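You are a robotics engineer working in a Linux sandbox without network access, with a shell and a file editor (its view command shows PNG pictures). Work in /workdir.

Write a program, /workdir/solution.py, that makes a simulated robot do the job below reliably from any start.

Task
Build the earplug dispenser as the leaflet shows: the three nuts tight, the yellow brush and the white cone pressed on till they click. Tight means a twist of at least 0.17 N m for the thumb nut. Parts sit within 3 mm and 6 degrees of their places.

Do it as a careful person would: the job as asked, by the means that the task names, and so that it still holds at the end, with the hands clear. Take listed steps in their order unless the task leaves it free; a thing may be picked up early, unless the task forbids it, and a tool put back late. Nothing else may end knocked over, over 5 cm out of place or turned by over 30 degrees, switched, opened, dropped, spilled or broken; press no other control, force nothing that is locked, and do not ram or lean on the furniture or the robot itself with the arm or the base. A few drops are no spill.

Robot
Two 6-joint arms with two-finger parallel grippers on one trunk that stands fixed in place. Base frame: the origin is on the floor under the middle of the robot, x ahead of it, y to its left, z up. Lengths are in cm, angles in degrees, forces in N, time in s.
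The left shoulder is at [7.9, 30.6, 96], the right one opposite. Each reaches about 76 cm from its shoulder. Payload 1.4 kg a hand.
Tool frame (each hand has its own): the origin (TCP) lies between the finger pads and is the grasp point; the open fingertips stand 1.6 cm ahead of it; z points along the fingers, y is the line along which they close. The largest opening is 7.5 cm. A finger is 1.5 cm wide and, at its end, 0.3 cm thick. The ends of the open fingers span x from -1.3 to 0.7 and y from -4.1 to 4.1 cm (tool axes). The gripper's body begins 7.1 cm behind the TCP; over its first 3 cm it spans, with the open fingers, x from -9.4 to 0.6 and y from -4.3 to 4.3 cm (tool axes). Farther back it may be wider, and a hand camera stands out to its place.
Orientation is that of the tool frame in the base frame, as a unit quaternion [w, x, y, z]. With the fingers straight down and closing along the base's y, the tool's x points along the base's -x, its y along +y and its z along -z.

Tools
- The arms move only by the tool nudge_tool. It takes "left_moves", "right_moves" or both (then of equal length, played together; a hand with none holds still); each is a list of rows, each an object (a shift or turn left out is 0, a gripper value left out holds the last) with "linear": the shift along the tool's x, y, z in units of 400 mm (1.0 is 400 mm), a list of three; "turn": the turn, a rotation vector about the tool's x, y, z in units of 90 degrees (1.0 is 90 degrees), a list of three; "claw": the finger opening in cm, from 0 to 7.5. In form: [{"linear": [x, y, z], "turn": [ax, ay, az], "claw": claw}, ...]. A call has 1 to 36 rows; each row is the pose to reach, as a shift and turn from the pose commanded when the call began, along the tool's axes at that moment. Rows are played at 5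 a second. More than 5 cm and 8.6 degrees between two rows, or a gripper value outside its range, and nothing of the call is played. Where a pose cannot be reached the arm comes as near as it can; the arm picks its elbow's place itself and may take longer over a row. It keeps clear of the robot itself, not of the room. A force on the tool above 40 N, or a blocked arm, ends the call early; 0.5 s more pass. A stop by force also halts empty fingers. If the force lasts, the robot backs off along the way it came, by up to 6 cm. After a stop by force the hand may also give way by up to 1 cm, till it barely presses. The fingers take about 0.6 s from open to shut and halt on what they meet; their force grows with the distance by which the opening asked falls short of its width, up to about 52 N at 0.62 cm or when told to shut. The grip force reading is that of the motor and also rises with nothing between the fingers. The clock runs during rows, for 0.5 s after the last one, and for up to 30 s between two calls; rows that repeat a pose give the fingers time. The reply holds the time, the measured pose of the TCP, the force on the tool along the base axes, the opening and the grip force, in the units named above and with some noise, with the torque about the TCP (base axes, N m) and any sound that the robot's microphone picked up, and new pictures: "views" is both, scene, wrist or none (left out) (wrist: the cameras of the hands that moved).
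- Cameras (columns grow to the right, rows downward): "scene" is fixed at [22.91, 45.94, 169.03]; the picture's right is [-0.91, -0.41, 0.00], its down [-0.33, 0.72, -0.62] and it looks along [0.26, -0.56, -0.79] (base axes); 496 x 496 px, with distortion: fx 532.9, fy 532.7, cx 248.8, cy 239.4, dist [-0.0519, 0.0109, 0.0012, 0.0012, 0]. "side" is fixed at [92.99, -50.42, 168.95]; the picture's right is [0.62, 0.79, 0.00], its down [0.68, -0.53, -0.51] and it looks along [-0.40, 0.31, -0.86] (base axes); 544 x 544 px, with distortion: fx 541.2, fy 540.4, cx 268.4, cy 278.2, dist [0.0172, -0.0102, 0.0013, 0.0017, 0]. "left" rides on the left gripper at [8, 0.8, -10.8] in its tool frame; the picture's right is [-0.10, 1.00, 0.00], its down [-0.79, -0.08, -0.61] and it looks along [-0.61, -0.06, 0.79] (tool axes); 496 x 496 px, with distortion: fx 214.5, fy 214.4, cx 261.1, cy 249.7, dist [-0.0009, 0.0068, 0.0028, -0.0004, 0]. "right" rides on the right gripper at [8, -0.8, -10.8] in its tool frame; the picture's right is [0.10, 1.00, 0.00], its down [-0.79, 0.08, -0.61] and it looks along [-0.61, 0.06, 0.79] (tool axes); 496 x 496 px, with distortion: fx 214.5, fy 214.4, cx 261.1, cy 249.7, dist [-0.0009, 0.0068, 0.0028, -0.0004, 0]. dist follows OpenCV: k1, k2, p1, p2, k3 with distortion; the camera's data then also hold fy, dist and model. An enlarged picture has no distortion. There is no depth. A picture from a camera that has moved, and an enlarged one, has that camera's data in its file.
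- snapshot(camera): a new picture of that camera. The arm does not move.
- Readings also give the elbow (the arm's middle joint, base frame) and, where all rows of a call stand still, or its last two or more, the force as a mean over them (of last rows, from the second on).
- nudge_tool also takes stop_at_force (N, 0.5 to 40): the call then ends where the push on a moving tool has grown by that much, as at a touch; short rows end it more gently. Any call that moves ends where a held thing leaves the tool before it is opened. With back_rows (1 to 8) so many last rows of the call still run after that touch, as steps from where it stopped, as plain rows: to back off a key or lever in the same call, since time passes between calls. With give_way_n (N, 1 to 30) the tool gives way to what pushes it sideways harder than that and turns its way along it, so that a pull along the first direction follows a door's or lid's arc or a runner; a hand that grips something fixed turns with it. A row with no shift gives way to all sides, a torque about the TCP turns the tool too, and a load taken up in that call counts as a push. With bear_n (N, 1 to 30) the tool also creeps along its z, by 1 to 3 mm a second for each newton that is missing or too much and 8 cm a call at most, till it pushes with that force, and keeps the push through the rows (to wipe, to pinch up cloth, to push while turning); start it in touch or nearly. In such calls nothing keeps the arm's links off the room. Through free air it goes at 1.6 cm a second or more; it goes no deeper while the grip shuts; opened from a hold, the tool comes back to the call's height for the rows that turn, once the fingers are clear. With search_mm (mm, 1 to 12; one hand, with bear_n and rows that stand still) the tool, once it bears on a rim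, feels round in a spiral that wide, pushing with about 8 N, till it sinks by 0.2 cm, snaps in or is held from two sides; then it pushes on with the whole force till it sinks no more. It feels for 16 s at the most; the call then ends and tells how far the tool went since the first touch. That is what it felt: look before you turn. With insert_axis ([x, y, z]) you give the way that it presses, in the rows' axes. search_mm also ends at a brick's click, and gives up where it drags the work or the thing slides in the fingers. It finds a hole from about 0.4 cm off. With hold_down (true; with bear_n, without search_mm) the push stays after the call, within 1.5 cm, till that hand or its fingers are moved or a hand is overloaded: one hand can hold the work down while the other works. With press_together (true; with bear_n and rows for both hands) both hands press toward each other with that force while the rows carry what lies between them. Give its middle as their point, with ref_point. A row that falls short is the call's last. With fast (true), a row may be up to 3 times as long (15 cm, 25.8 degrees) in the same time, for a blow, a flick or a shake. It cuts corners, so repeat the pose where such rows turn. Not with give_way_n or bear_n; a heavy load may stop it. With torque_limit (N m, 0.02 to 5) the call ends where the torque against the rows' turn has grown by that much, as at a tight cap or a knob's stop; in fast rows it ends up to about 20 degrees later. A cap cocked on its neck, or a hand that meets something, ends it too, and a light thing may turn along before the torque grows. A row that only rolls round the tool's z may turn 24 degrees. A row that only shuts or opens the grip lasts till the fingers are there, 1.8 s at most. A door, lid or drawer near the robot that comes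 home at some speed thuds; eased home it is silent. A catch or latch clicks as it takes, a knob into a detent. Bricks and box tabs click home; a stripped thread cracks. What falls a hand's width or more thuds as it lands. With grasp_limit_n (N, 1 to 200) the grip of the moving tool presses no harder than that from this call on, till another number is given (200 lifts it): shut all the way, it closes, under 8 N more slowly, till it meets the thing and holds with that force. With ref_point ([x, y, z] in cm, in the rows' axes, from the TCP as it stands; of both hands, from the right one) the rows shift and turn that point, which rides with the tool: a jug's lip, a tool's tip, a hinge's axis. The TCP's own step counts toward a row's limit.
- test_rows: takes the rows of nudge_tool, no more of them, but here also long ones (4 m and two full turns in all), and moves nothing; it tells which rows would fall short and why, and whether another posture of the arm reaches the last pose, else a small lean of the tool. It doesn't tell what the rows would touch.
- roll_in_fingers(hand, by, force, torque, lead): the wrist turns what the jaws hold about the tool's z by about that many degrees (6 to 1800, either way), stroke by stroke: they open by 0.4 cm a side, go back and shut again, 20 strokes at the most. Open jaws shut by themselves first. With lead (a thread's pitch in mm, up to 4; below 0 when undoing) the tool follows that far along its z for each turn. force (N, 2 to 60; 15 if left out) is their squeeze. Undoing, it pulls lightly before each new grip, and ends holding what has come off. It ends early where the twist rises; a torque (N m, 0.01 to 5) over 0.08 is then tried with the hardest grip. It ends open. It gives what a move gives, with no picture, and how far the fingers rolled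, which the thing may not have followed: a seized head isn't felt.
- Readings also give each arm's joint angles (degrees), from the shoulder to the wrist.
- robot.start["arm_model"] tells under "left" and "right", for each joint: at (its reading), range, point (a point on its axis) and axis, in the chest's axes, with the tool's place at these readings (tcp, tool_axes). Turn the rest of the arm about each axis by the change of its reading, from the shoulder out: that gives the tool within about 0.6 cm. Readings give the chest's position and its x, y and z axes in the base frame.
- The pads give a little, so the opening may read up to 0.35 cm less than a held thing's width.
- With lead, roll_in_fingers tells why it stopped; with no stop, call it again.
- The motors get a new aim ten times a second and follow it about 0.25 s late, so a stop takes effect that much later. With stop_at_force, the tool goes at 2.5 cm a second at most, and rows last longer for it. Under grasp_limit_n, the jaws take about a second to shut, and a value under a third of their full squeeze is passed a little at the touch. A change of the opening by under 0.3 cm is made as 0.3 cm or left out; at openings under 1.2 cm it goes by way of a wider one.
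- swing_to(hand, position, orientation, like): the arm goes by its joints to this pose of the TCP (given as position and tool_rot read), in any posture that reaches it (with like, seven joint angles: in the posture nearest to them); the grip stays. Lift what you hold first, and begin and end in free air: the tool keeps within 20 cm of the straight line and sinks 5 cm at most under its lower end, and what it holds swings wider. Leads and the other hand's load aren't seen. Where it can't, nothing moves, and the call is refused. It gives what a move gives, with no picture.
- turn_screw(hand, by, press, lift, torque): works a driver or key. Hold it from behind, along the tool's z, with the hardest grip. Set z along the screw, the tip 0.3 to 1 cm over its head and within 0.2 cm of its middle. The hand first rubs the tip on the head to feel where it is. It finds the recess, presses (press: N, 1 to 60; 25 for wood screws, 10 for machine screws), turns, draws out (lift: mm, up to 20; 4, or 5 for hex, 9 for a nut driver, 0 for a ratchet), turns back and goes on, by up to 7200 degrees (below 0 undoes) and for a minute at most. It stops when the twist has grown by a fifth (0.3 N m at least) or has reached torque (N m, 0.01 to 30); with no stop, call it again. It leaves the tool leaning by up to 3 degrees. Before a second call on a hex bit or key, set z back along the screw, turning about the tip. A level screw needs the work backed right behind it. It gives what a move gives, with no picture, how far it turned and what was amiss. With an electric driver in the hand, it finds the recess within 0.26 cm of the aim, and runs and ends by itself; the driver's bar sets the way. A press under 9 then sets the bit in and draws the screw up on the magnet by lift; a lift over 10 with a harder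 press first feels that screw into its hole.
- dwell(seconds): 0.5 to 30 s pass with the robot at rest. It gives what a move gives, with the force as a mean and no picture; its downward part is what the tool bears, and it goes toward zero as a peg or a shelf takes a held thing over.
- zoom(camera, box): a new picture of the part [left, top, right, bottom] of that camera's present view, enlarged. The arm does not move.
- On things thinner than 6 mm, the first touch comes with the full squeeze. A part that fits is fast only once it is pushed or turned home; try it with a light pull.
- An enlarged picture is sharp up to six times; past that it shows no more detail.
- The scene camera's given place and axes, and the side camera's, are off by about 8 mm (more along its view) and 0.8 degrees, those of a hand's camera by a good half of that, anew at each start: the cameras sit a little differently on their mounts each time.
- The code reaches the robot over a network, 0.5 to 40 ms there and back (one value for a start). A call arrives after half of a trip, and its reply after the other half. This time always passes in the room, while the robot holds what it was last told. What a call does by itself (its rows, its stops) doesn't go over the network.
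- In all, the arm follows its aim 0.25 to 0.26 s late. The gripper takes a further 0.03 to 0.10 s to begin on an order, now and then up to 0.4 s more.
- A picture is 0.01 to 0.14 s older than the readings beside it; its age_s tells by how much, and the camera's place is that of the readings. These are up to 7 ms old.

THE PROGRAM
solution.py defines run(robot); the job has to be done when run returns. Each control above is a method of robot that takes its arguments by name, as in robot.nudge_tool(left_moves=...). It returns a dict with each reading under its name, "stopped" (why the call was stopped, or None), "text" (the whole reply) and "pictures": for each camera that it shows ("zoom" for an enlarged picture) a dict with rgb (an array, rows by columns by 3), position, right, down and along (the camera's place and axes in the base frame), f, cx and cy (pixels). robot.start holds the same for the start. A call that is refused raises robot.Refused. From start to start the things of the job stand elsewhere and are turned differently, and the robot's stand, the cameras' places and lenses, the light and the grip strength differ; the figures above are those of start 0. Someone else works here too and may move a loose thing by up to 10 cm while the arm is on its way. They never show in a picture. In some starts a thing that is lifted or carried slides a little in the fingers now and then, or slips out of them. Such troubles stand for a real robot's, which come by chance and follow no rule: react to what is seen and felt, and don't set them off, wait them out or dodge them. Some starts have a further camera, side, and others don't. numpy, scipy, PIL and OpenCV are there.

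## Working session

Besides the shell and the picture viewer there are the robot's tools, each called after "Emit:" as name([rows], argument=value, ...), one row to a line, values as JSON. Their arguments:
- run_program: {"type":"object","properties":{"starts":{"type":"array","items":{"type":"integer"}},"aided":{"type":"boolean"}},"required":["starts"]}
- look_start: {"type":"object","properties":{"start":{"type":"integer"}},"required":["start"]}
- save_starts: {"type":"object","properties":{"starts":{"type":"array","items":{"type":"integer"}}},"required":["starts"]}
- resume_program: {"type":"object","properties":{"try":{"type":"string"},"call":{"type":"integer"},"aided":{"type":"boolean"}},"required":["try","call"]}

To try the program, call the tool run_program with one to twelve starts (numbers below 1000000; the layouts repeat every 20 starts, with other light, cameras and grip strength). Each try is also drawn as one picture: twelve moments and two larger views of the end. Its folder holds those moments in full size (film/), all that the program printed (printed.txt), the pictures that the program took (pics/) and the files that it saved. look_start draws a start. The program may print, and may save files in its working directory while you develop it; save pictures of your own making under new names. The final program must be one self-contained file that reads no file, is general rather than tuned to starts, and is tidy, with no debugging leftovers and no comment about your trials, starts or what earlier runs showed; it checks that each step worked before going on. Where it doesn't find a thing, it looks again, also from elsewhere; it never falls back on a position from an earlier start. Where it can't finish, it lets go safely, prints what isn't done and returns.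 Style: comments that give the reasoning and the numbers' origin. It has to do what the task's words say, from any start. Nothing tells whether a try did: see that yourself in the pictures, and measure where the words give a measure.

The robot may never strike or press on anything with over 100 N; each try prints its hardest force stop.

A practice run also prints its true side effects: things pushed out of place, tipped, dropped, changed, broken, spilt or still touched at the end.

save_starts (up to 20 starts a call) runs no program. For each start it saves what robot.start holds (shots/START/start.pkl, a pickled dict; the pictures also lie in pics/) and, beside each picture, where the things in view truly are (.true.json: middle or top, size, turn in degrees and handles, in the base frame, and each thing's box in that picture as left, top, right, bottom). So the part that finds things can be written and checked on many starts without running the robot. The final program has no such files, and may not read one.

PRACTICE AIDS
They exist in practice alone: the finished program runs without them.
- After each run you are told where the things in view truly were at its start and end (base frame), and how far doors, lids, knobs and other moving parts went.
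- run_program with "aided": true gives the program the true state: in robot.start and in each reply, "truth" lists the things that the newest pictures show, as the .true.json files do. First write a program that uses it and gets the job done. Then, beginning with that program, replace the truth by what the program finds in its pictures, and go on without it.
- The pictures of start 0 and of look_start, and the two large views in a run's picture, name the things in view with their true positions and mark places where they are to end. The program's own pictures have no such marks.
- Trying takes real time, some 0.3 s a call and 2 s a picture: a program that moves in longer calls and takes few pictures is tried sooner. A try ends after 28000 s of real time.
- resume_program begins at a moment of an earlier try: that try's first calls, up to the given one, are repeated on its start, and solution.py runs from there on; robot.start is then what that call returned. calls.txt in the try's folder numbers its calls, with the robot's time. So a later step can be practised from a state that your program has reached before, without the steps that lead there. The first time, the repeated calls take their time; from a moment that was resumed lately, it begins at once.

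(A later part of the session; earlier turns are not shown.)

```bash
cd /workdir; wc -l src/*.py; nproc; free -g
```

```text
   276 src/a_geom.py
   136 src/b_parts.py
   261 src/c_vision.py
   344 src/d_arm.py
   243 src/e_find.py
   111 src/f_room.py
   186 src/g_plan.py
   202 src/h_look.py
   230 src/i_job.py
   247 src/j_build.py
  2236 total
2
               total        used        free      shared  buff/cache   available
Mem:               3           0           3           0           0           3
Swap:              0           0           0
```

```bash
cd /workdir; cat src/a_geom.py src/b_parts.py
```

```text
from functools import cached_property, lru_cache
from itertools import product

import cv2
import numpy as np
from scipy.ndimage import maximum_filter
from scipy.spatial import ConvexHull
from scipy.spatial.transform import Rotation

cv2.setNumThreads(1)
norm, inv = np.linalg.norm, np.linalg.inv
UP = np.array([0.0, 0.0, 1.0])


# ---------------------------------------------------------------- poses (4 x 4, cm)

def rot(vector):
    """Rotation matrix of a rotation vector in degrees."""
    return cv2.Rodrigues(np.radians(np.asarray(vector, float)))[0]


def rotvec(R):
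    """Rotation vector, in degrees, of a rotation matrix."""
    return Rotation.from_matrix(R).as_rotvec(degrees=True)


def pose(p=(0, 0, 0), R=None):
    T = np.eye(4)
    T[:3, 3] = p
    if R is not None:
        T[:3, :3] = R
    return T


def apply(T, points):
    return np.asarray(points, float) @ T[:3, :3].T + T[:3, 3]


def moved(T, shift=(0, 0, 0), turn=(0, 0, 0)):
    """T shifted, and turned about its own origin, along the outer axes."""
    return pose(T[:3, 3] + shift, rot(turn) @ T[:3, :3])


def difference(A, B):
    """The shift and turn for which moved(B, ...) gives A."""
    return np.r_[A[:3, 3] - B[:3, 3], rotvec(A[:3, :3] @ B[:3, :3].T)]


def unit(v):
    v = np.asarray(v, float)
    return v / np.maximum(norm(v, axis=-1, keepdims=True), 1e-12)


def angle(a, b):
    return np.degrees(np.arccos(np.clip(unit(a) @ unit(b), -1, 1)))


def swing(a, b):
    """The shortest rotation that takes direction a to direction b."""
    axis = np.cross(a, b)
    if norm(axis) < 1e-9:
        axis = np.cross(a, (0.6, 0.8, 0.0))
    return rot(unit(axis) * angle(a, b))


def heading(degrees):
    return np.array([np.cos(np.radians(degrees)), np.sin(np.radians(degrees)), 0.0])


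def poses(places, rotations):
    """Many poses at once."""
    T = np.zeros(np.broadcast_shapes(np.shape(places)[:-1], np.shape(rotations)[:-2]) + (4, 4))
    T[..., :3, :3], T[..., :3, 3], T[..., 3, 3] = rotations, places, 1
    return T


def spaced(points, count):
    """So many of the points, as far apart as they come."""
    chosen, gap = [0], np.inf
    while len(chosen) < count:
        gap = np.minimum(gap, norm(points - points[chosen[-1]], axis=1))
        chosen.append(gap.argmax())
    return points[chosen]


# ---------------------------------------------------------------- solids
# A solid lists points along its edges: place, tangent and the outward normals of the two
# faces that meet there. Seen from an eye, an edge shows where exactly one of its faces is
# turned to the eye (an outline), or both are and they meet sharply (a crease).

CREASE_COS = np.cos(np.radians(38))


def showing_edges(table, eye):
    points, first, second = table[:, 0], table[:, 2], table[:, 3]
    sight = eye - points
    a, b = (sight * first).sum(1) > 0, (sight * second).sum(1) > 0
    return table[(a != b) | (a & b & ((first * second).sum(1) < CREASE_COS))]


class Lathe:
    """A turned solid about an upright axis. Its profile of (radius, height) runs up the outside."""

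    def __init__(self, profile, at=(0, 0), step=0.15):
        self.a = np.array(profile, float)
        self.b = np.roll(self.a, -1, 0)
        self.at, self.step = np.array([at[0], at[1], 0.0]), step
        run = unit(self.b - self.a)
        self.normals = np.c_[run[:, 1], -run[:, 0]]
        rings = []
        for (r, z), after, before in zip(self.a, self.normals, np.roll(self.normals, 1, 0)):
            if r > 0:
                t = np.linspace(0, 2 * np.pi, max(16, int(2 * np.pi * r / step)), endpoint=False)
                out = np.c_[np.cos(t), np.sin(t), 0 * t]
                rings.append(np.stack([self.at + out * r + UP * z, np.cross(UP, out),
                                       out * before[0] + UP * before[1], out * after[0] + UP * after[1]], 1))
        self.table = np.concatenate(rings)
        faces = (self.a[:, 0] > 0) | (self.b[:, 0] > 0)
        self.a, self.b, self.normals = self.a[faces], self.b[faces], self.normals[faces]

    def edges(self, eye):
        found = [showing_edges(self.table, eye)]
        x, y, height = eye - self.at
        for a, b, (nr, nz) in zip(self.a, self.b, self.normals):
            if abs(nr) < 0.05 or norm(b - a) < self.step:
                continue
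            # The flank's outline lies where its normal stands square to the line of sight.
            c = (nr * a[0] - nz * (height - a[1])) / (nr * max(np.hypot(x, y), 1e-6))
            if abs(c) < 1:
                count = int(norm(b - a) / self.step)
                rz = a + (b - a) * ((np.arange(count) + 0.5) / count)[:, None]
                for side in (-1, 1):
                    out = heading(np.degrees(np.arctan2(y, x) + side * np.arccos(c)))
                    rows = np.empty((count, 4, 3))
                    rows[:, 0] = self.at + rz[:, :1] * out + rz[:, 1:] * UP
                    rows[:, 1] = UP * nr - out * nz
                    rows[:, 2:] = out * nr + UP * nz
                    found.append(rows)
        return np.concatenate(found)

    def hides(self, points, eye):
        p, d = points - self.at, eye - points
        pp, pd, dd = [(u[:, :2] * v[:, :2]).sum(1)[:, None] for u, v in ((p, p), (p, d), (d, d))]
        z, dz = p[:, 2:], d[:, 2:] + 1e-12
        flat = np.abs(self.normals[:, 0]) < 1e-6
        a, b = self.a[flat], self.b[flat]
        t = (a[:, 1] - z) / dz
        rr = pp + 2 * t * pd + t * t * dd
        hit = ((t > 0) & (t < 1) & ((rr - a[:, 0] ** 2) * (rr - b[:, 0] ** 2) < 0)).any(1)
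        a, b = self.a[~flat], self.b[~flat]
        slope = (b[:, 0] - a[:, 0]) / (b[:, 1] - a[:, 1])
        r, dr = a[:, 0] + slope * (z - a[:, 1]), slope * dz
        qa, qb, qc = dd - dr * dr + 1e-12, pd - r * dr, pp - r * r
        square = qb * qb - qa * qc
        for side in (-1, 1):
            t = (side * np.sqrt(np.abs(square)) - qb) / qa
            level = z + t * dz
            hit |= ((square > 0) & (t > 0) & (t < 1) & ((level - a[:, 1]) * (level - b[:, 1]) < 0)).any(1)
        return hit

    def distance(self, points):
        """Distance from the surface, below zero inside."""
        p = points - self.at
        rz = np.c_[np.hypot(p[:, 0], p[:, 1]), p[:, 2]][:, None]
        run = self.b - self.a
        t = np.clip(((rz - self.a) * run).sum(2) / (run * run).sum(1), 0, 1)
        gap = norm(rz - self.a - t[..., None] * run, axis=2).min(1)
        s = (rz[..., 1] - self.a[:, 1]) / (run[:, 1] + 1e-12)
        crossings = ((s >= 0) & (s < 1) & (self.a[:, 0] + s * run[:, 0] > rz[..., 0])).sum(1)
        return np.where(crossings % 2, -gap, gap)


class Hull:
    """The convex hull of some corners, with upright through holes (x, y, radius)."""

    def __init__(self, corners, holes=(), step=0.3):
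        corners = np.asarray(corners, float)
        hull = ConvexHull(corners)
        self.planes = np.unique(hull.equations.round(6), axis=0)
        self.holes = holes
        rows = []
        for i, (face, neighbours) in enumerate(zip(hull.simplices, hull.neighbors)):
            for k, j in enumerate(neighbours):
                first, second = hull.equations[i, :3], hull.equations[j, :3]
                if j > i and first @ second < 0.9999:
                    a, b = corners[np.sort(np.delete(face, k))]
                    count = int(norm(b - a) / step) + 1
                    rows += [(a + (b - a) * (n + 0.5) / count, unit(b - a), first, second) for n in range(count)]
        for x, y, r in holes:
            for out in map(heading, np.arange(0, 360, 15 if r < 0.6 else 10)):
                for z, face in ((corners[:, 2].min(), -UP), (corners[:, 2].max(), UP)):
                    rows.append(((x, y, z) + out * r, (-out[1], out[0], 0), -out, face))
        self.table = np.array(rows)

    def edges(self, eye):
        return showing_edges(self.table, eye)

    def hides(self, points, eye):
        d = eye - points
        rate = d @ self.planes[:, :3].T + 1e-12
        t = -(points @ self.planes[:, :3].T + self.planes[:, 3]) / rate
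        enter = np.where(rate < 0, t, 0).max(1).clip(0, None)
        leave = np.where(rate > 0, t, 1).min(1).clip(None, 1)
        hit = enter < leave
        for x, y, r in self.holes:
            ends = [norm(points[:, :2] + s[:, None] * d[:, :2] - (x, y), axis=1) for s in (enter, leave)]
            hit &= np.maximum(*ends) > r
        return hit

    def distance(self, points):
        """A lower bound of the distance from the surface, below zero inside."""
        gap = (points @ self.planes[:, :3].T + self.planes[:, 3]).max(1)
        for x, y, r in self.holes:
            gap = np.maximum(gap, r - norm(points[:, :2] - (x, y), axis=1))
        return gap


def box(x, y, z, step=0.3):
    return Hull([(a, b, c) for a in x for b in y for c in z], step=step)


def slab(discs, z, holes=(), facets=16):
    """A plate whose outline is stretched round some discs (x, y, radius)."""
    outline = [(x, y, 0) + r * heading(a) for x, y, r in discs for a in np.arange(facets) * 360 / facets]
    return Hull([p + UP * level for p in outline for level in z], holes)


def pipe(inner, outer, z, at=(0, 0), step=0.15):
    return Lathe([(inner, z[0]), (outer, z[0]), (outer, z[1]), (inner, z[1])], at, step)


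class Shape:
    """Some solids in one frame."""

    def __init__(self, *solids, clear=False):
        self.solids, self.clear = solids, clear
        self.points = np.concatenate([s.table[:, 0] for s in solids])
        self.balls = []
        for s in solids:
            middle = (s.table[:, 0].min(0) + s.table[:, 0].max(0)) / 2
            self.balls.append((middle, norm(s.table[:, 0] - middle, axis=1).max() + 0.3))

    def edges(self, eye):
        return np.concatenate([s.edges(eye) for s in self.solids])

    def hides(self, points, eye):
        hidden = np.zeros(len(points), bool)
        sight = unit(points - eye)
        for solid, (middle, radius) in zip(self.solids, self.balls):
            to = middle - eye
            near = ~hidden & (to @ to - (sight @ to) ** 2 < radius ** 2)
            if near.any():
                hidden[near] = solid.hides(points[near], eye)
        return hidden

    def distance(self, points, cap=3.0):
        gap = np.full(len(points), cap)
        for solid, (middle, radius) in zip(self.solids, self.balls):
            near = norm(points - middle, axis=1) < radius + cap
            if near.any():
                gap[near] = np.minimum(gap[near], solid.distance(points[near]))
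        return gap


class Body:
    """A shape at a pose."""

    def __init__(self, name, shape, T):
        self.name, self.shape, self.T = name, shape, T

    def hides(self, points, eye):
        back = inv(self.T)
        return self.shape.hides(apply(back, points), apply(back, eye))

    def distance(self, points):
        return self.shape.distance(apply(inv(self.T), points))


# ---------------------------------------------------------------- the kit
# Sizes (cm) were fitted to enlarged pictures. The world frame has its origin on the board's
# top, under the axle of the finished dispenser; x points to the leaflet and z up. A part's own
# frame has its origin under its axis, and stands as the part does in the dispenser.

TABLE, BOARD_HEIGHT = -1.1, 75.1  # the table under the board's top, and that over the floor
BOARD_X, BOARD_Y = (-19.48, 10.42), (-37.95, 37.95)
BASE_X, BASE_Y = (-9.9, 8.5), (-8.97, 8.97)
RODS = [(6.6, 0.0), (-2.2, 6.2), (-2.2, -6.2)]
BASE_TOP, ROD_TOP = 0.8, 11.08
NUT_SEAT, THREAD, PITCH = 9.3, 0.62, 0.1  # a nut slides freely till it is that high above its seat
OUTLET, SLOT, BRUSH_HOLE = (-2.7, 0.0), (-8.3, 5.5), (1.29, -2.37)
PLATE = [(x, y, 1.3) for x, y in RODS] + [(-2.6, 0, 2.16)]
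ROD_HOLES = [(x, y, 0.355) for x, y in RODS]

BOARD = Shape(box(BOARD_X, BOARD_Y, (-0.82, 0), 0.8))
BASE = Shape(slab([(x, y, 1.57) for x in (-8.33, 6.93) for y in (-7.4, 7.4)], (0, BASE_TOP)),
             *[Lathe([(0, BASE_TOP), (0.28, BASE_TOP), (0.28, ROD_TOP - 0.1), (0.18, ROD_TOP), (0, ROD_TOP)], at)
               for at in RODS],
             pipe(2.15, 2.45, (BASE_TOP, 1.1), OUTLET, 0.3),
             box((-9.0, -7.6), (2.2, 8.8), (BASE_TOP, 1.8)))
HOLDERS = Shape(box((-16.7, -15.3), (2.2, 8.8), (0, 0.9)))
PEDESTALS = [(-7, 32.5, 0.8), (-16, -5, 0.2)]  # where the ring and the brush stand on theirs
PEGS = Shape(pipe(0, 1.0, (0, 0.8), (-7, 32.5)), pipe(0, 0.52, (0.8, 1.25), (-7, 32.5)), pipe(0.5, 1.09, (0, 0.8), (-16, -5)),
             *[pipe(0, 0.26, (0, 1.0), at) for y in (0, 1, 2) for at in ((-10.5, -13.5 - 5 * y), (-15.5, 23 + 5.5 * y))])


def bush(bore, outer, height):
    """A sleeve with a chamfer at both ends of its bore."""
    return Shape(Lathe([(bore, 0.1), (bore + 0.1, 0), (outer, 0), (outer, height), (bore + 0.1, height), (bore, height - 0.1)],
                       step=0.1))


class Kind:
    """A sort of part.

    colour: bounds on brightness, redness and yellowness (see tints).
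    rests: the tilts at which it can lie on level ground.
    grip: the width between the jaws, how far their middle is from the axis, and the heights to take it at.
    places: where it belongs in the dispenser.
    entry: how high above that place it meets what guides it.
    guide: the sort of part that guides it, if not the base.
    fall: how far it may be left to slide down that guide.
    spins: after how many degrees about its axis it looks the same (0: it is round).
    keyed: whether that turn matters in the dispenser.
    flips: whether it is the same upside down.
    weight, squeeze: in N."""

    def __init__(self, name, shape, colour, rests, grip, places, entry, guide=None, fall=0.0,
                 spins=0, keyed=False, flips=False, weight=0.1, squeeze=200):
        self.name, self.shape, self.colour, self.rests = name, shape, np.float32(colour), rests
        self.width, self.offset, self.heights = grip
        self.places, self.entry, self.guide, self.fall = places, entry, guide, fall
        self.spins, self.keyed, self.flips, self.weight, self.squeeze = spins, keyed, flips, weight, squeeze
        self.height = shape.points[:, 2].max()
        self.middle = UP * self.height / 2
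        self.radius = norm(shape.points[:, :2], axis=1).max()
        self.size = norm(shape.points - self.middle, axis=1).max()
        self.corners = spaced(shape.points[ConvexHull(shape.points).vertices], 32)


def on_rods(height):
    return [(x, y, height) for x, y in RODS]


ANY, DARK, PALE = [(-9, 9)] * 3, [(-9, -0.7), (-0.35, 0.1), (-0.6, -0.1)], [(-0.7, 0.9), (-0.3, 0), (-0.55, -0.15)]
YELLOW, ORANGE = [(-1.6, 0.9), (-0.25, 0.25), (0.2, 9)], [(-1.6, 0.3), (0.3, 9), (0.1, 9)]
TEAL = [(-1.3, 0.3), (-9, -0.6), (-0.7, 0)]

CUP = Kind("cup", Shape(Lathe([(0, 0), (2.01, 0), (2.4, 2.58), (2.25, 2.58), (1.89, 0.23), (0, 0.23)], step=0.2)),
           ORANGE, (0, 82, 180), (4.8, 0, [2.2]), [(*OUTLET, BASE_TOP)], 0.3, squeeze=15)
LONG = Kind("long sleeve", bush(0.355, 0.8, 4.5), ANY, (0, 90), (1.6, 0, [3.6, 2.9, 2.25, 4.2]),
            on_rods(BASE_TOP), ROD_TOP - BASE_TOP, fall=2.5, flips=True, weight=0.2)
AXLE = Kind("axle plate", Shape(slab(PLATE, (0, 0.5), ROD_HOLES + [(*OUTLET, 1.0)], 24),
                                Lathe([(0, 0.5), (0.59, 0.5), (0.59, 3.77), (0.46, 3.9), (0, 3.9)])),
            PALE, (0,), (1.2, 0, [2.9]), [(0, 0, 5.3)], ROD_TOP - 5.3, fall=0.5, spins=360, keyed=True, weight=0.7)
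SHORT = Kind("short sleeve", bush(0.355, 0.797, 3.0), DARK, (0, 90), (1.6, 0, [2.2, 1.5, 2.75]),
             on_rods(5.8), ROD_TOP - 5.8, fall=1.5, flips=True)
RING = Kind("glide ring", bush(0.66, 1.3, 0.6), DARK, (0, 90), (2.6, 0, [0.45, 0.7]), [(0, 0, 5.8)], 3.4, AXLE,
            fall=1.5, flips=True)
WHEEL = Kind("wheel", Shape(slab([(0, 0, 5.15)], (0, 2.2), [(*2.7 * heading(a)[:2], 0.84) for a in (0, 90, 180, 270)], 40),
                            Lathe([(0, 2.2), (1.088, 2.2), (1.088, 4.66), (0.95, 4.8), (0, 4.8)])),
             ORANGE, (0,), (2.2, 0, [3.8]), [(0, 0, 6.4)], 2.8, AXLE, fall=0.5, spins=90, keyed=True, weight=1.0)
COLLAR = Kind("collar plate",
              Shape(slab(PLATE, (0, 0.5), ROD_HOLES + [(0, 0, 1.21), (1.29, 2.37, 0.84), (*BRUSH_HOLE, 0.45)], 24),
                    Lathe([(4.08, 0.5), (4.37, 0.5), (4.37, 1.7), (4.2, 1.7), (4.08, 1.58)], step=0.3)),
              TEAL, (0,), (0.42, 4.18, [1.6, 1.25]), [(0, 0, 8.8)], 2.3, fall=0.5, spins=360, keyed=True, weight=0.7)
NUT = Kind("thumb nut", Shape(Lathe([(0.325, 0.08), (0.41, 0), (0.754, 0), (0.754, 0.56), (1.217, 0.56), (1.217, 1.59),
                                      (0.325, 1.59)], step=0.1)),
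           YELLOW, (0, 50, 90, 180), (2.4, 0, [1.3, 1.15, 1.6]), on_rods(NUT_SEAT + THREAD), ROD_TOP - NUT_SEAT - THREAD,
           weight=0.3)
RIBS = [r * heading(a + d) + UP * z for a in range(0, 360, 60) for d in (-6.3, 6.3)
        for r, z in ((1.5, 0.98), (1.59, 1.8), (0.45, 3.38))]
CONE = Kind("cone", Shape(Lathe([(0, 1.0), (1.12, 1.0), (1.12, 0.1), (1.22, 0), (1.515, 0), (1.515, 0.98), (1.15, 1.8), (0, 1.8)],
                                step=0.1), Hull(RIBS, step=0.15)),
            PALE, (0, 90, 122), (3.1, 0, [1.1, 0.8, 1.7]), [(0, 0, 10.2)], 1.0, WHEEL, spins=60)
BRUSH = Kind("brush", Shape(Lathe([(0, 0), (0.31, 0), (0.39, 0.08), (0.39, 0.6), (0.65, 0.6), (0.65, 2.33), (0.58, 2.4), (0, 2.4)],
                                  step=0.1)),
             YELLOW, (0, 90, 180), (1.3, 0, [1.8, 1.4, 2.2]), [(*BRUSH_HOLE, 8.7)], 0.6, COLLAR)
CARD = Kind("card", Shape(box((-0.15, 0.15), (-2.8, 2.8), (0, 4.2), 0.15)), ANY, (0, 90), (0.3, 0, [3.3]),
            [(*SLOT, BASE_TOP)], 1.0, fall=0.3, spins=180, keyed=True)
TUBE = Kind("tube", Shape(pipe(3.73, 4.0, (0, 8), step=0.25), clear=True), ANY, (0, 90), (0.5, 3.75, [7.4, 7.7]),
            [(0, 0, 9.3)], 1.2, COLLAR, flips=True, weight=0.6)
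LID = Kind("lid", Shape(Lathe([(0, 0), (3.48, 0), (3.65, 0.8), (4.2, 0.8), (4.2, 1.13), (4, 1.25), (1.1, 1.41), (1.1, 2.83),
                               (0.94, 3), (0, 3)], step=0.2)),
           TEAL, (0, 150), (2.2, 0, [2.5, 2.2]), [(0, 0, 16.5)], 0.8, TUBE, weight=0.4)
KINDS = [CUP, LONG, AXLE, SHORT, RING, WHEEL, COLLAR, NUT, BRUSH, CONE, CARD, TUBE, LID]

# The big parts have their own places on the board. They help to tell the board from afar.
LAID = {AXLE: (0, 19, 0), COLLAR: (0, -18.5, 0), WHEEL: (4, 32, 0), CUP: (-14.5, 15, 0), CARD: (-16, 5.5, 0),
        RING: PEDESTALS[0]}
DECKS = {AXLE: 5.0, WHEEL: 7.8, COLLAR: 8.5}  # how high over the base a part lies that has fallen on one of these
COLOURS = {"board": (215, 165, 100), "base": (95, 85, 85), "axle plate": (250, 235, 215), "wheel": (215, 100, 25),
           "collar plate": (35, 130, 120), "cup": (200, 100, 35)}


class Part(Body):
    def __init__(self, kind, T):
        super().__init__(kind.name, kind.shape, T)
        self.kind = kind

    @property
    def middle(self):
        return apply(self.T, self.kind.middle)


def within(points, xs, ys, margin=0.0):
    x, y = points[..., 0], points[..., 1]
    return (x > xs[0] - margin) & (x < xs[1] + margin) & (y > ys[0] - margin) & (y < ys[1] + margin)


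def ground(points):
    """The height of the table, the board or the base under these points."""
    return np.where(within(points, BASE_X, BASE_Y), BASE_TOP, np.where(within(points, BOARD_X, BOARD_Y), 0, TABLE))
```

```bash
cd /workdir; cat src/f_room.py src/g_plan.py
```

```text
# ---------------------------------------------------------------- room for the hand
# Everything stands on the table and is reached from above, so a map of heights tells all:
# a hand that is above it is free, and so is its way straight up.

CELL = 0.125
CORNER = np.array([-32.0, -64.0])
MARGINS = (0.13, 0.38, 1.0)  # kept sideways: the fingers keep one, the rest of the hand the next
CRUISE = 9.0  # long moves pass over the tallest loose part, wherever someone may have put it


@lru_cache(None)
def bare_heights():
    cells = np.stack(np.meshgrid(np.arange(512), np.arange(1024), indexing="ij"), -1) * CELL + CORNER
    x, y = cells[..., 0], cells[..., 1]
    heights = np.where(x < -25.5, -12, ground(cells))
    # Behind the board leans the leaflet; beside it lie other people's things.
    behind = np.where(np.abs(y) < 26, 16.0, 21.0)
    return np.maximum(heights, np.where(x > behind, (3 * (x - behind)).clip(0, 30), -12)).astype(np.float32)


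@lru_cache(None)
def skin(shape):
    """Points all over a shape, nowhere farther apart than the smaller margin."""
    points = [shape.points]
    for solid in shape.solids:
        low, high = solid.table[:, 0].min(0), solid.table[:, 0].max(0)
        grid = np.stack(np.meshgrid(*[np.linspace(a, b, int((b - a) / 0.16) + 2) for a, b in zip(low, high)]), -1)
        grid = grid.reshape(-1, 3)
        points.append(grid[np.abs(solid.distance(grid) + 0.1) < 0.12])
    return np.concatenate(points)


@lru_cache(None)
def finger_points(closed, opened):
    """Points along the edges of the room that the fingers sweep between two openings."""
    # At each z: the x of the slanted edge, and how far the inner and the outer face stand back.
    table = np.array([(-6.6, -9.3, 0.35, 2.5), (-5.3, -9.3, 0.35, 2.5), (-4, -6, 0.27, 2.0), (-0.87, -2.9, 0.07, 0.7),
                      (0.18, -1.95, 0, 0.53), (1.6, -0.65, 0, 0.32)])
    levels = np.r_[np.arange(1.6, -1, -0.4), np.arange(-1.4, -6.7, -0.65)]
    back, inner, outer = [np.interp(levels, table[:, 0], column) for column in table.T[1:]]
    inner, outer = inner + closed / 2, outer + opened / 2
    return np.concatenate([np.c_[0.52 + a * (back - 0.52), side * (inner + b * (outer - inner)), levels] for side in (-1, 1)
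                           for a, b in ((0, 0), (0, 0.5), (0, 1), (0.5, 1), (1, 1), (1, 0.5), (1, 0))])


# The rail, the motors' barrel, the block on it, the camera's bar and the camera.
BODY_POINTS = np.array(
    [*product(np.linspace(-9.4, 0.6, 7), np.linspace(-4.3, 4.3, 6), [-7.1]),
     *product((-9.4, 0.6), np.linspace(-4.3, 4.3, 6), [-9.0]),
     *[3.1 * heading(a) + (-4.4, 0, z) for a in range(0, 360, 45) for z in np.arange(-10.5, -21, -2)],
     *product([-9.2], (-1.2, 1.2), (-10.5, -12)),
     *product(np.arange(0, 8, 1.5), [0], [-11.7]),
     *[(x, y, z) for y in (-1.8, -0.6, 0.6, 1.8) for x, z in ((7.2, -11.3), (8.85, -10.1), (10.35, -12.2))]])

SIGHT_LINE = np.linspace((8, 0, -10.8), PAD, 30)[:26]  # from the camera nearly to the pads


class Relief:
    """The heights of all that stands on the table, spread sideways by each of the margins."""

    def __init__(self, bodies):
        heights = bare_heights().copy()
        for body in bodies:
            if body.shape is not BOARD:
                points = apply(body.T, skin(body.shape))
                np.maximum.at(heights, self.cells(points), points[:, 2])
        self.maps = [cv2.dilate(heights, cv2.getStructuringElement(cv2.MORPH_ELLIPSE, (int(2 * margin / CELL) + 1,) * 2))
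                     for margin in MARGINS]

    @staticmethod
    def cells(points):
        return tuple(((points[..., k] - np.float32(CORNER[k])) / CELL + 0.5).astype(np.int32).clip(0, size - 1)
                     for k, size in enumerate((512, 1024)))

    def depth(self, frames, points, margin=2):
        """By how much each of the frames must rise for these points of it to be free."""
        depths = []
        for some in np.array_split(frames.astype(np.float32), len(frames) // 1000 + 1):
            placed = (some[:, :3, :3] @ points.T.astype(np.float32) + some[:, :3, 3:]).transpose(0, 2, 1)
            depths.append((self.maps[margin][self.cells(placed)] - placed[..., 2]).max(1))
        return np.concatenate(depths)

    def fits(self, hands, width, gap, margin):
        """Which of the hands have room to open by a gap: 1.5 mm under the fingers, 4 mm under the rest.

        The pads need no wide margin on their inside, where the part and what it stands on are."""
        return ((self.depth(hands, finger_points(width + 0.5 * margin, width + gap), margin) < -0.15)
                & (self.depth(hands, BODY_POINTS, margin + 1) < -0.4))

    def route(self, arm, goal, opening):
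        """Joint angles from where the arm is to a goal: up, over all that is in the way, round the trunk, and down."""
        ends = difference(forward(goal), forward(arm.angles))
        count = int(norm(ends[:3]) + norm(goal - arm.angles) / 5) + 3
        hands = arm.shoulder @ np.array([forward(q) for q in np.linspace(arm.angles, goal, count)])
        points = [finger_points(*sorted((round(arm.opening, 1), round(opening, 1)))), BODY_POINTS]
        if arm.held:
            points.append(apply(arm.grip, arm.held.shape.points))
        points = np.concatenate(points)
        rise = self.depth(hands, points) + 1.5
        if norm(ends[:2]) > 6 or norm(ends[3:]) > 20:
            rise = np.maximum(rise, CRUISE - (hands[:, 2, :3] @ points.T).min(1) - hands[:, 2, 3])
        apart = np.abs(np.subtract.outer(np.arange(count), np.arange(count)))
        rise = (rise - 0.6 * (apart - 1).clip(0)).max(1).clip(0)
        way = np.array([moved(hands[0], UP * h) for h in np.arange(0, rise[0], 1.5)]
                       + [moved(hand, UP * h) for hand, h in zip(hands, rise)]
                       + [moved(hands[-1], UP * h) for h in np.arange(0, rise[-1], 1.5)[::-1]])
        for _ in range(3):
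            way[:, 0, 3] += (1.5 - trunk_clearance(arm, way)).clip(0)
        return arm.solve(way)[0].clip(LOW, HIGH)


# ---------------------------------------------------------------- planning grasps
# The jaws always close across a part's axis. A grasp has to suit both the place where the part
# lies and the place where it goes; where none does, the part is set down on the board between
# two grasps, which also hands it from one arm to the other. Costs are plain numbers: about 1
# for something that is a little awkward.

REGRASP = 4.0
CONTACTS = [(PAD, 0.0), (np.array([0.15, 0, 1.25]), 0.6), (np.array([-0.3, 0, 1.25]), 0.6)]
ROOMS = [(1.6, 1, 0.0), (0.8, 1, 0.5), (0.4, 0, 2.5)]  # how much wider than a part the jaws open, margin, cost
SPUN = np.array([pose(R=rot(UP * spin)) for spin in range(0, 360, 5)])


@lru_cache(None)
def grasps(kind):
    """Poses of the tool in a part's frame, and the cost of each."""
    points, found = np.r_[finger_points(kind.width + 0.6, kind.width + 0.7), BODY_POINTS], []
    tilts = np.arange(-30, 83, 4) if kind.keyed else np.r_[-180:180:4, 46:63:4]  # far off, each degree counts
    across = pose(R=rot(UP * 90))  # the only way to take the card
    spins = SPUN[:kind.spins // 5] if kind.keyed and kind is not CARD else [across]
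    # A wall is taken where it crosses the fingers, which is farther back the flatter they lie.
    contacts = CONTACTS + [(np.array([0.15, 0, z]), 0.6) for z in (0.5, 0.0) if kind is TUBE]
    for tilt, (contact, cost), height, offset in product(tilts, contacts, kind.heights, {kind.offset, -kind.offset}):
        R = attitude(0, tilt)
        grasp = pose((0, offset, height) - R @ contact, R)
        if kind.shape.distance(apply(across @ grasp, points)).min() > 0.08:
            cost += 0.3 * kind.heights.index(height) + 1.5 * (height > kind.height + 0.05)  # held by the pads' corners only
            found += [(spin @ grasp, cost) for spin in spins]
    return tuple(map(np.array, zip(*found)))


def aliases(kind, T):
    """The poses in which a part stands as it does at T."""
    same = SPUN[::kind.spins // 5] if kind.keyed else SPUN
    if kind.flips:
        same = np.r_[same, same @ pose(UP * kind.height, rot((180, 0, 0)))]
    return T @ same


def raised(T, height):
    return pose(UP * height) @ T


def trunk_clearance(arm, hands):
    """How far each hand is from where the robot refuses to go. Balls, box and post were fitted to test_rows' answers."""
    balls = np.array([(0, 0, 0, 6), (9, 0, -11, 4), (-4.4, 4, -8, 6), (-4.4, -4, -8, 6), (-4.4, 0, -16.6, 6)])
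    placed = pose(SHOULDERS[arm.side]) @ inv(arm.shoulder) @ hands @ np.c_[balls[:, :3], np.ones(len(balls))].T
    x, y, z = placed[..., 0, :], np.abs(placed[..., 1, :]), placed[..., 2, :]
    trunk, post = norm(np.array([x - 14, y - 40, z - 88]).clip(0), axis=0), np.hypot(x - 6, y - 30) - 3
    return (np.minimum(trunk, post) - balls[:, 3]).min(-1)


def strain(arm, hands):
    """The cost of reaching each hand: a stretched arm lands less exactly, and joints need some play left."""
    q, beyond = arm.solve(hands)
    left, clearance = np.minimum(q - LOW, HIGH - q).min(-1), trunk_clearance(arm, hands)
    cost = (((beyond + 7.3) / 5).clip(0) ** 2 + (1.7 * beyond + 2.7).clip(0) ** 2 + ((15 - left) / 12).clip(0) ** 2
            + ((5 - clearance) / 2).clip(0) ** 2 + (q[..., 4] / 75) ** 2 + (q[..., 5] / 150) ** 2)
    return np.where((beyond < -0.15) & (left > 2) & (clearance > 1.5), cost, np.inf)


def hold_costs(arm, kind, options, relief, lift):
    """For each grasp and each of these poses: the cost of holding a part there and of lifting it."""
    hands = options @ grasps(kind)[0][:, None]
    cost = np.full(hands.shape[:2], np.inf)
    some = hands[..., 2, 2] < 0.1
    cost[some] = strain(arm, hands[some])
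    some = np.isfinite(cost)
    cost[some] += np.where(relief.depth(hands[some], BODY_POINTS[-12:], 1) < 0, 0, np.inf)  # the camera rules out most
    some = np.isfinite(cost)
    hands = hands[some]
    cramped = np.full(len(hands), np.inf)
    for gap, margin, price in ROOMS:
        rest = np.isinf(cramped)
        cramped[rest] = np.where(relief.fits(hands[rest], kind.width, gap, margin), price, np.inf)
    cost[some] = (np.maximum(cost[some], strain(arm, raised(hands, lift))) + cramped
                  + 0.6 * (2 + relief.depth(hands, BODY_POINTS)).clip(0, 2)
                  + 2.5 * relief.depth(raised(hands, lift - 2.5), SIGHT_LINE, 0).clip(0, 1))
    return cost


def holds(arm, kind, options, relief, lift=4.0, extra=0.0):
    """For each grasp: the least cost of holding a part at one of these poses, and that pose."""
    cost = hold_costs(arm, kind, options, relief, lift) + extra
    return cost.min(1), options[cost.argmin(1)]


def resting_places(kind, relief, count):
    """Poses on free parts of the board in which a part can be set down."""
    clear = kind.size + 0.6
    cells = np.array([(x, y, 0.0) for x in range(-18, 10) for y in range(-36, 37)])
    cells = cells[within(cells, BOARD_X, BOARD_Y, -clear)]
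    disc = np.array([r * heading(a) for r in np.linspace(0, clear, 6) for a in range(0, 360, 15)])
    cells = cells[relief.depth(poses(cells, np.eye(3)), disc) < 0.05]
    return spaced(cells, count) if len(cells) else []


def easy_place(arm, start, relief):
    """The pose in which to set the held part down for another try: upright on the board, or else where it was taken."""
    kind = arm.held.kind
    spots = [] if kind is CARD else resting_places(kind, relief, 20)
    options = np.concatenate([[start]] + [aliases(kind, pose(spot)) for spot in spots])
    hands = options @ inv(arm.taken)
    cost = strain(arm, hands) + 0.6 * (2 + relief.depth(hands, BODY_POINTS)).clip(0, 2) + (np.arange(len(hands)) == 0)
    return options[np.where(relief.fits(hands, kind.width, 0.8, 1), cost, np.inf).argmin()]


def picks(arm, part, relief):
    """As holds, where a part lies. A small one may be taken with sloping jaws, which right it as they close."""
    kind, options = part.kind, aliases(part.kind, part.T)
    cost, starts = holds(arm, kind, options, relief)
    if cost.min() > 2 and kind.size < 2.6 and not kind.keyed:
        for slope in (-7, 7, -14, 14, -21, 21):
            lean = pose(UP * kind.heights[0], rot((0, slope, 0))) @ pose(-UP * kind.heights[0])
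            other, leaning = holds(arm, kind, options @ lean, relief, extra=(slope / 9) ** 2)
            better = other < cost
            cost[better], starts[better] = other[better], leaning[better]
    return cost, starts


class Leg:
    """One carry: an arm takes a part with the grasp that is best for the pick and for what lies ahead."""

    def __init__(self, arm, part, pick, ahead):
        self.arm, self.part, self.ahead = arm, part, ahead
        k = (pick[0] + ahead[0]).argmin()
        self.cost, self.grasp = pick[0][k] + ahead[0][k], grasps(part.kind)[0][k]
        self.start, self.goal, self.last = pick[1][k], ahead[1][k].copy(), ahead[2][k]


def plan(bench, parts, place, spoilt=()):
    """The first leg of the cheapest way to bring one of these like parts to its place on the base."""
    kind, relief, place = parts[0].kind, bench.relief(), bench.base.T @ pose(place)
    tools, base = grasps(kind)
    for tool in spoilt:  # a grasp like one that went wrong costs more
        base = base + 1.5 * np.exp(-(norm(tools[:, :3, 2] - tool[:3, 2], axis=1) / 0.2) ** 2)
    goals = np.concatenate([aliases(kind, raised(place, h)) for h in np.unique(np.linspace(0, kind.fall, 4))])
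    # For each arm and grasp: the cost of all that is still to do, where the leg ends and whether it is the last.
    ahead = {}
    for arm in bench.arms:
        cost, ends = holds(arm, kind, goals, relief, kind.entry + 1.5, 0.4 * ((goals @ (*kind.middle, 1))[:, 2]
                                                                             - apply(place, kind.middle)[2]))
        if kind in (BRUSH, CONE):  # the steeper the fingers, the less a hard push bends the wrist
            cost += 3 * (1 + tools[:, 2, 2])
        ahead[arm] = (2 * cost + base, ends, np.ones(len(base), bool))
    ways = [(arm, part, picks(arm, part, room)) for part in parts for room in [bench.relief(part)] for arm in bench.arms]
    stops = []
    for regrasps in range(4):
        best = min((Leg(arm, part, pick, ahead[arm]) for arm, part, pick in ways), key=lambda leg: leg.cost)
        least = min(rest.min() for rest, _, _ in ahead.values()) + min(pick[0].min() for _, _, pick in ways)
        if best.cost <= least + REGRASP * (2 * regrasps + 1) or regrasps == 3:
            return best
        if regrasps < 2:  # upright places first; lying ones only where those don't help
            room = bench.relief(best.part if len(parts) == 1 else None)
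            for tilt in kind.rests[1:] if regrasps else [0]:
                yaws = range(0, 180 if kind.flips else 360, 30) if tilt else range(0, kind.spins if kind.keyed else 1, 45)
                for spot, yaw in product(resting_places(kind, room, 12 if tilt or kind.keyed else 20), yaws):
                    R = rot(UP * yaw) @ rot((0, tilt, 0))
                    T = pose(spot - UP * (kind.corners @ R[2]).min(), R)
                    stops.append({arm: holds(arm, kind, aliases(kind, T), room) for arm in bench.arms})
        values = [REGRASP + min((stop[arm][0] + ahead[arm][0]).min() for arm in bench.arms) for stop in stops]
        for (stop, value), arm in product(zip(stops, values), bench.arms):
            rest, ends, last = ahead[arm]
            total = stop[arm][0] + base + value
            better = total < rest
            rest[better], ends[better], last[better] = total[better], stop[arm][1][better], False


def widest_sweep(arm, T, relief):
    """The worth and the hands of the longest easy stroke that turns a nut at T clockwise."""
    tools, base = grasps(NUT)
    options = (T @ SPUN)[::-1]
    costs, hands = hold_costs(arm, NUT, options, relief, 1.5), options @ tools[:, None]
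    some = np.isfinite(costs)
    costs[some] += np.where((relief.depth(hands[some], BODY_POINTS) > -0.8) | (strain(arm, hands[some]) > 2), np.inf, 0)
    # The fingertips cover the nut's head and no more, which keeps them off the collar beside it.
    costs[np.abs(tools[:, 2] @ (0.5, 0, 1.6, 1) - 0.75) > 0.12] = np.inf
    costs = np.tile(costs, 2)
    best = (-np.inf, None)
    for tool, price, row in zip(tools, base, costs):
        for run in np.split(np.arange(len(row)), np.flatnonzero(np.diff(row < 4)) + 1):
            worth = (1 - row[run] / 6).sum() * (1 - price / 3)
            if worth > best[0]:
                best = (worth, options[run[1:-1] % len(options)] @ tool)
    return best
```

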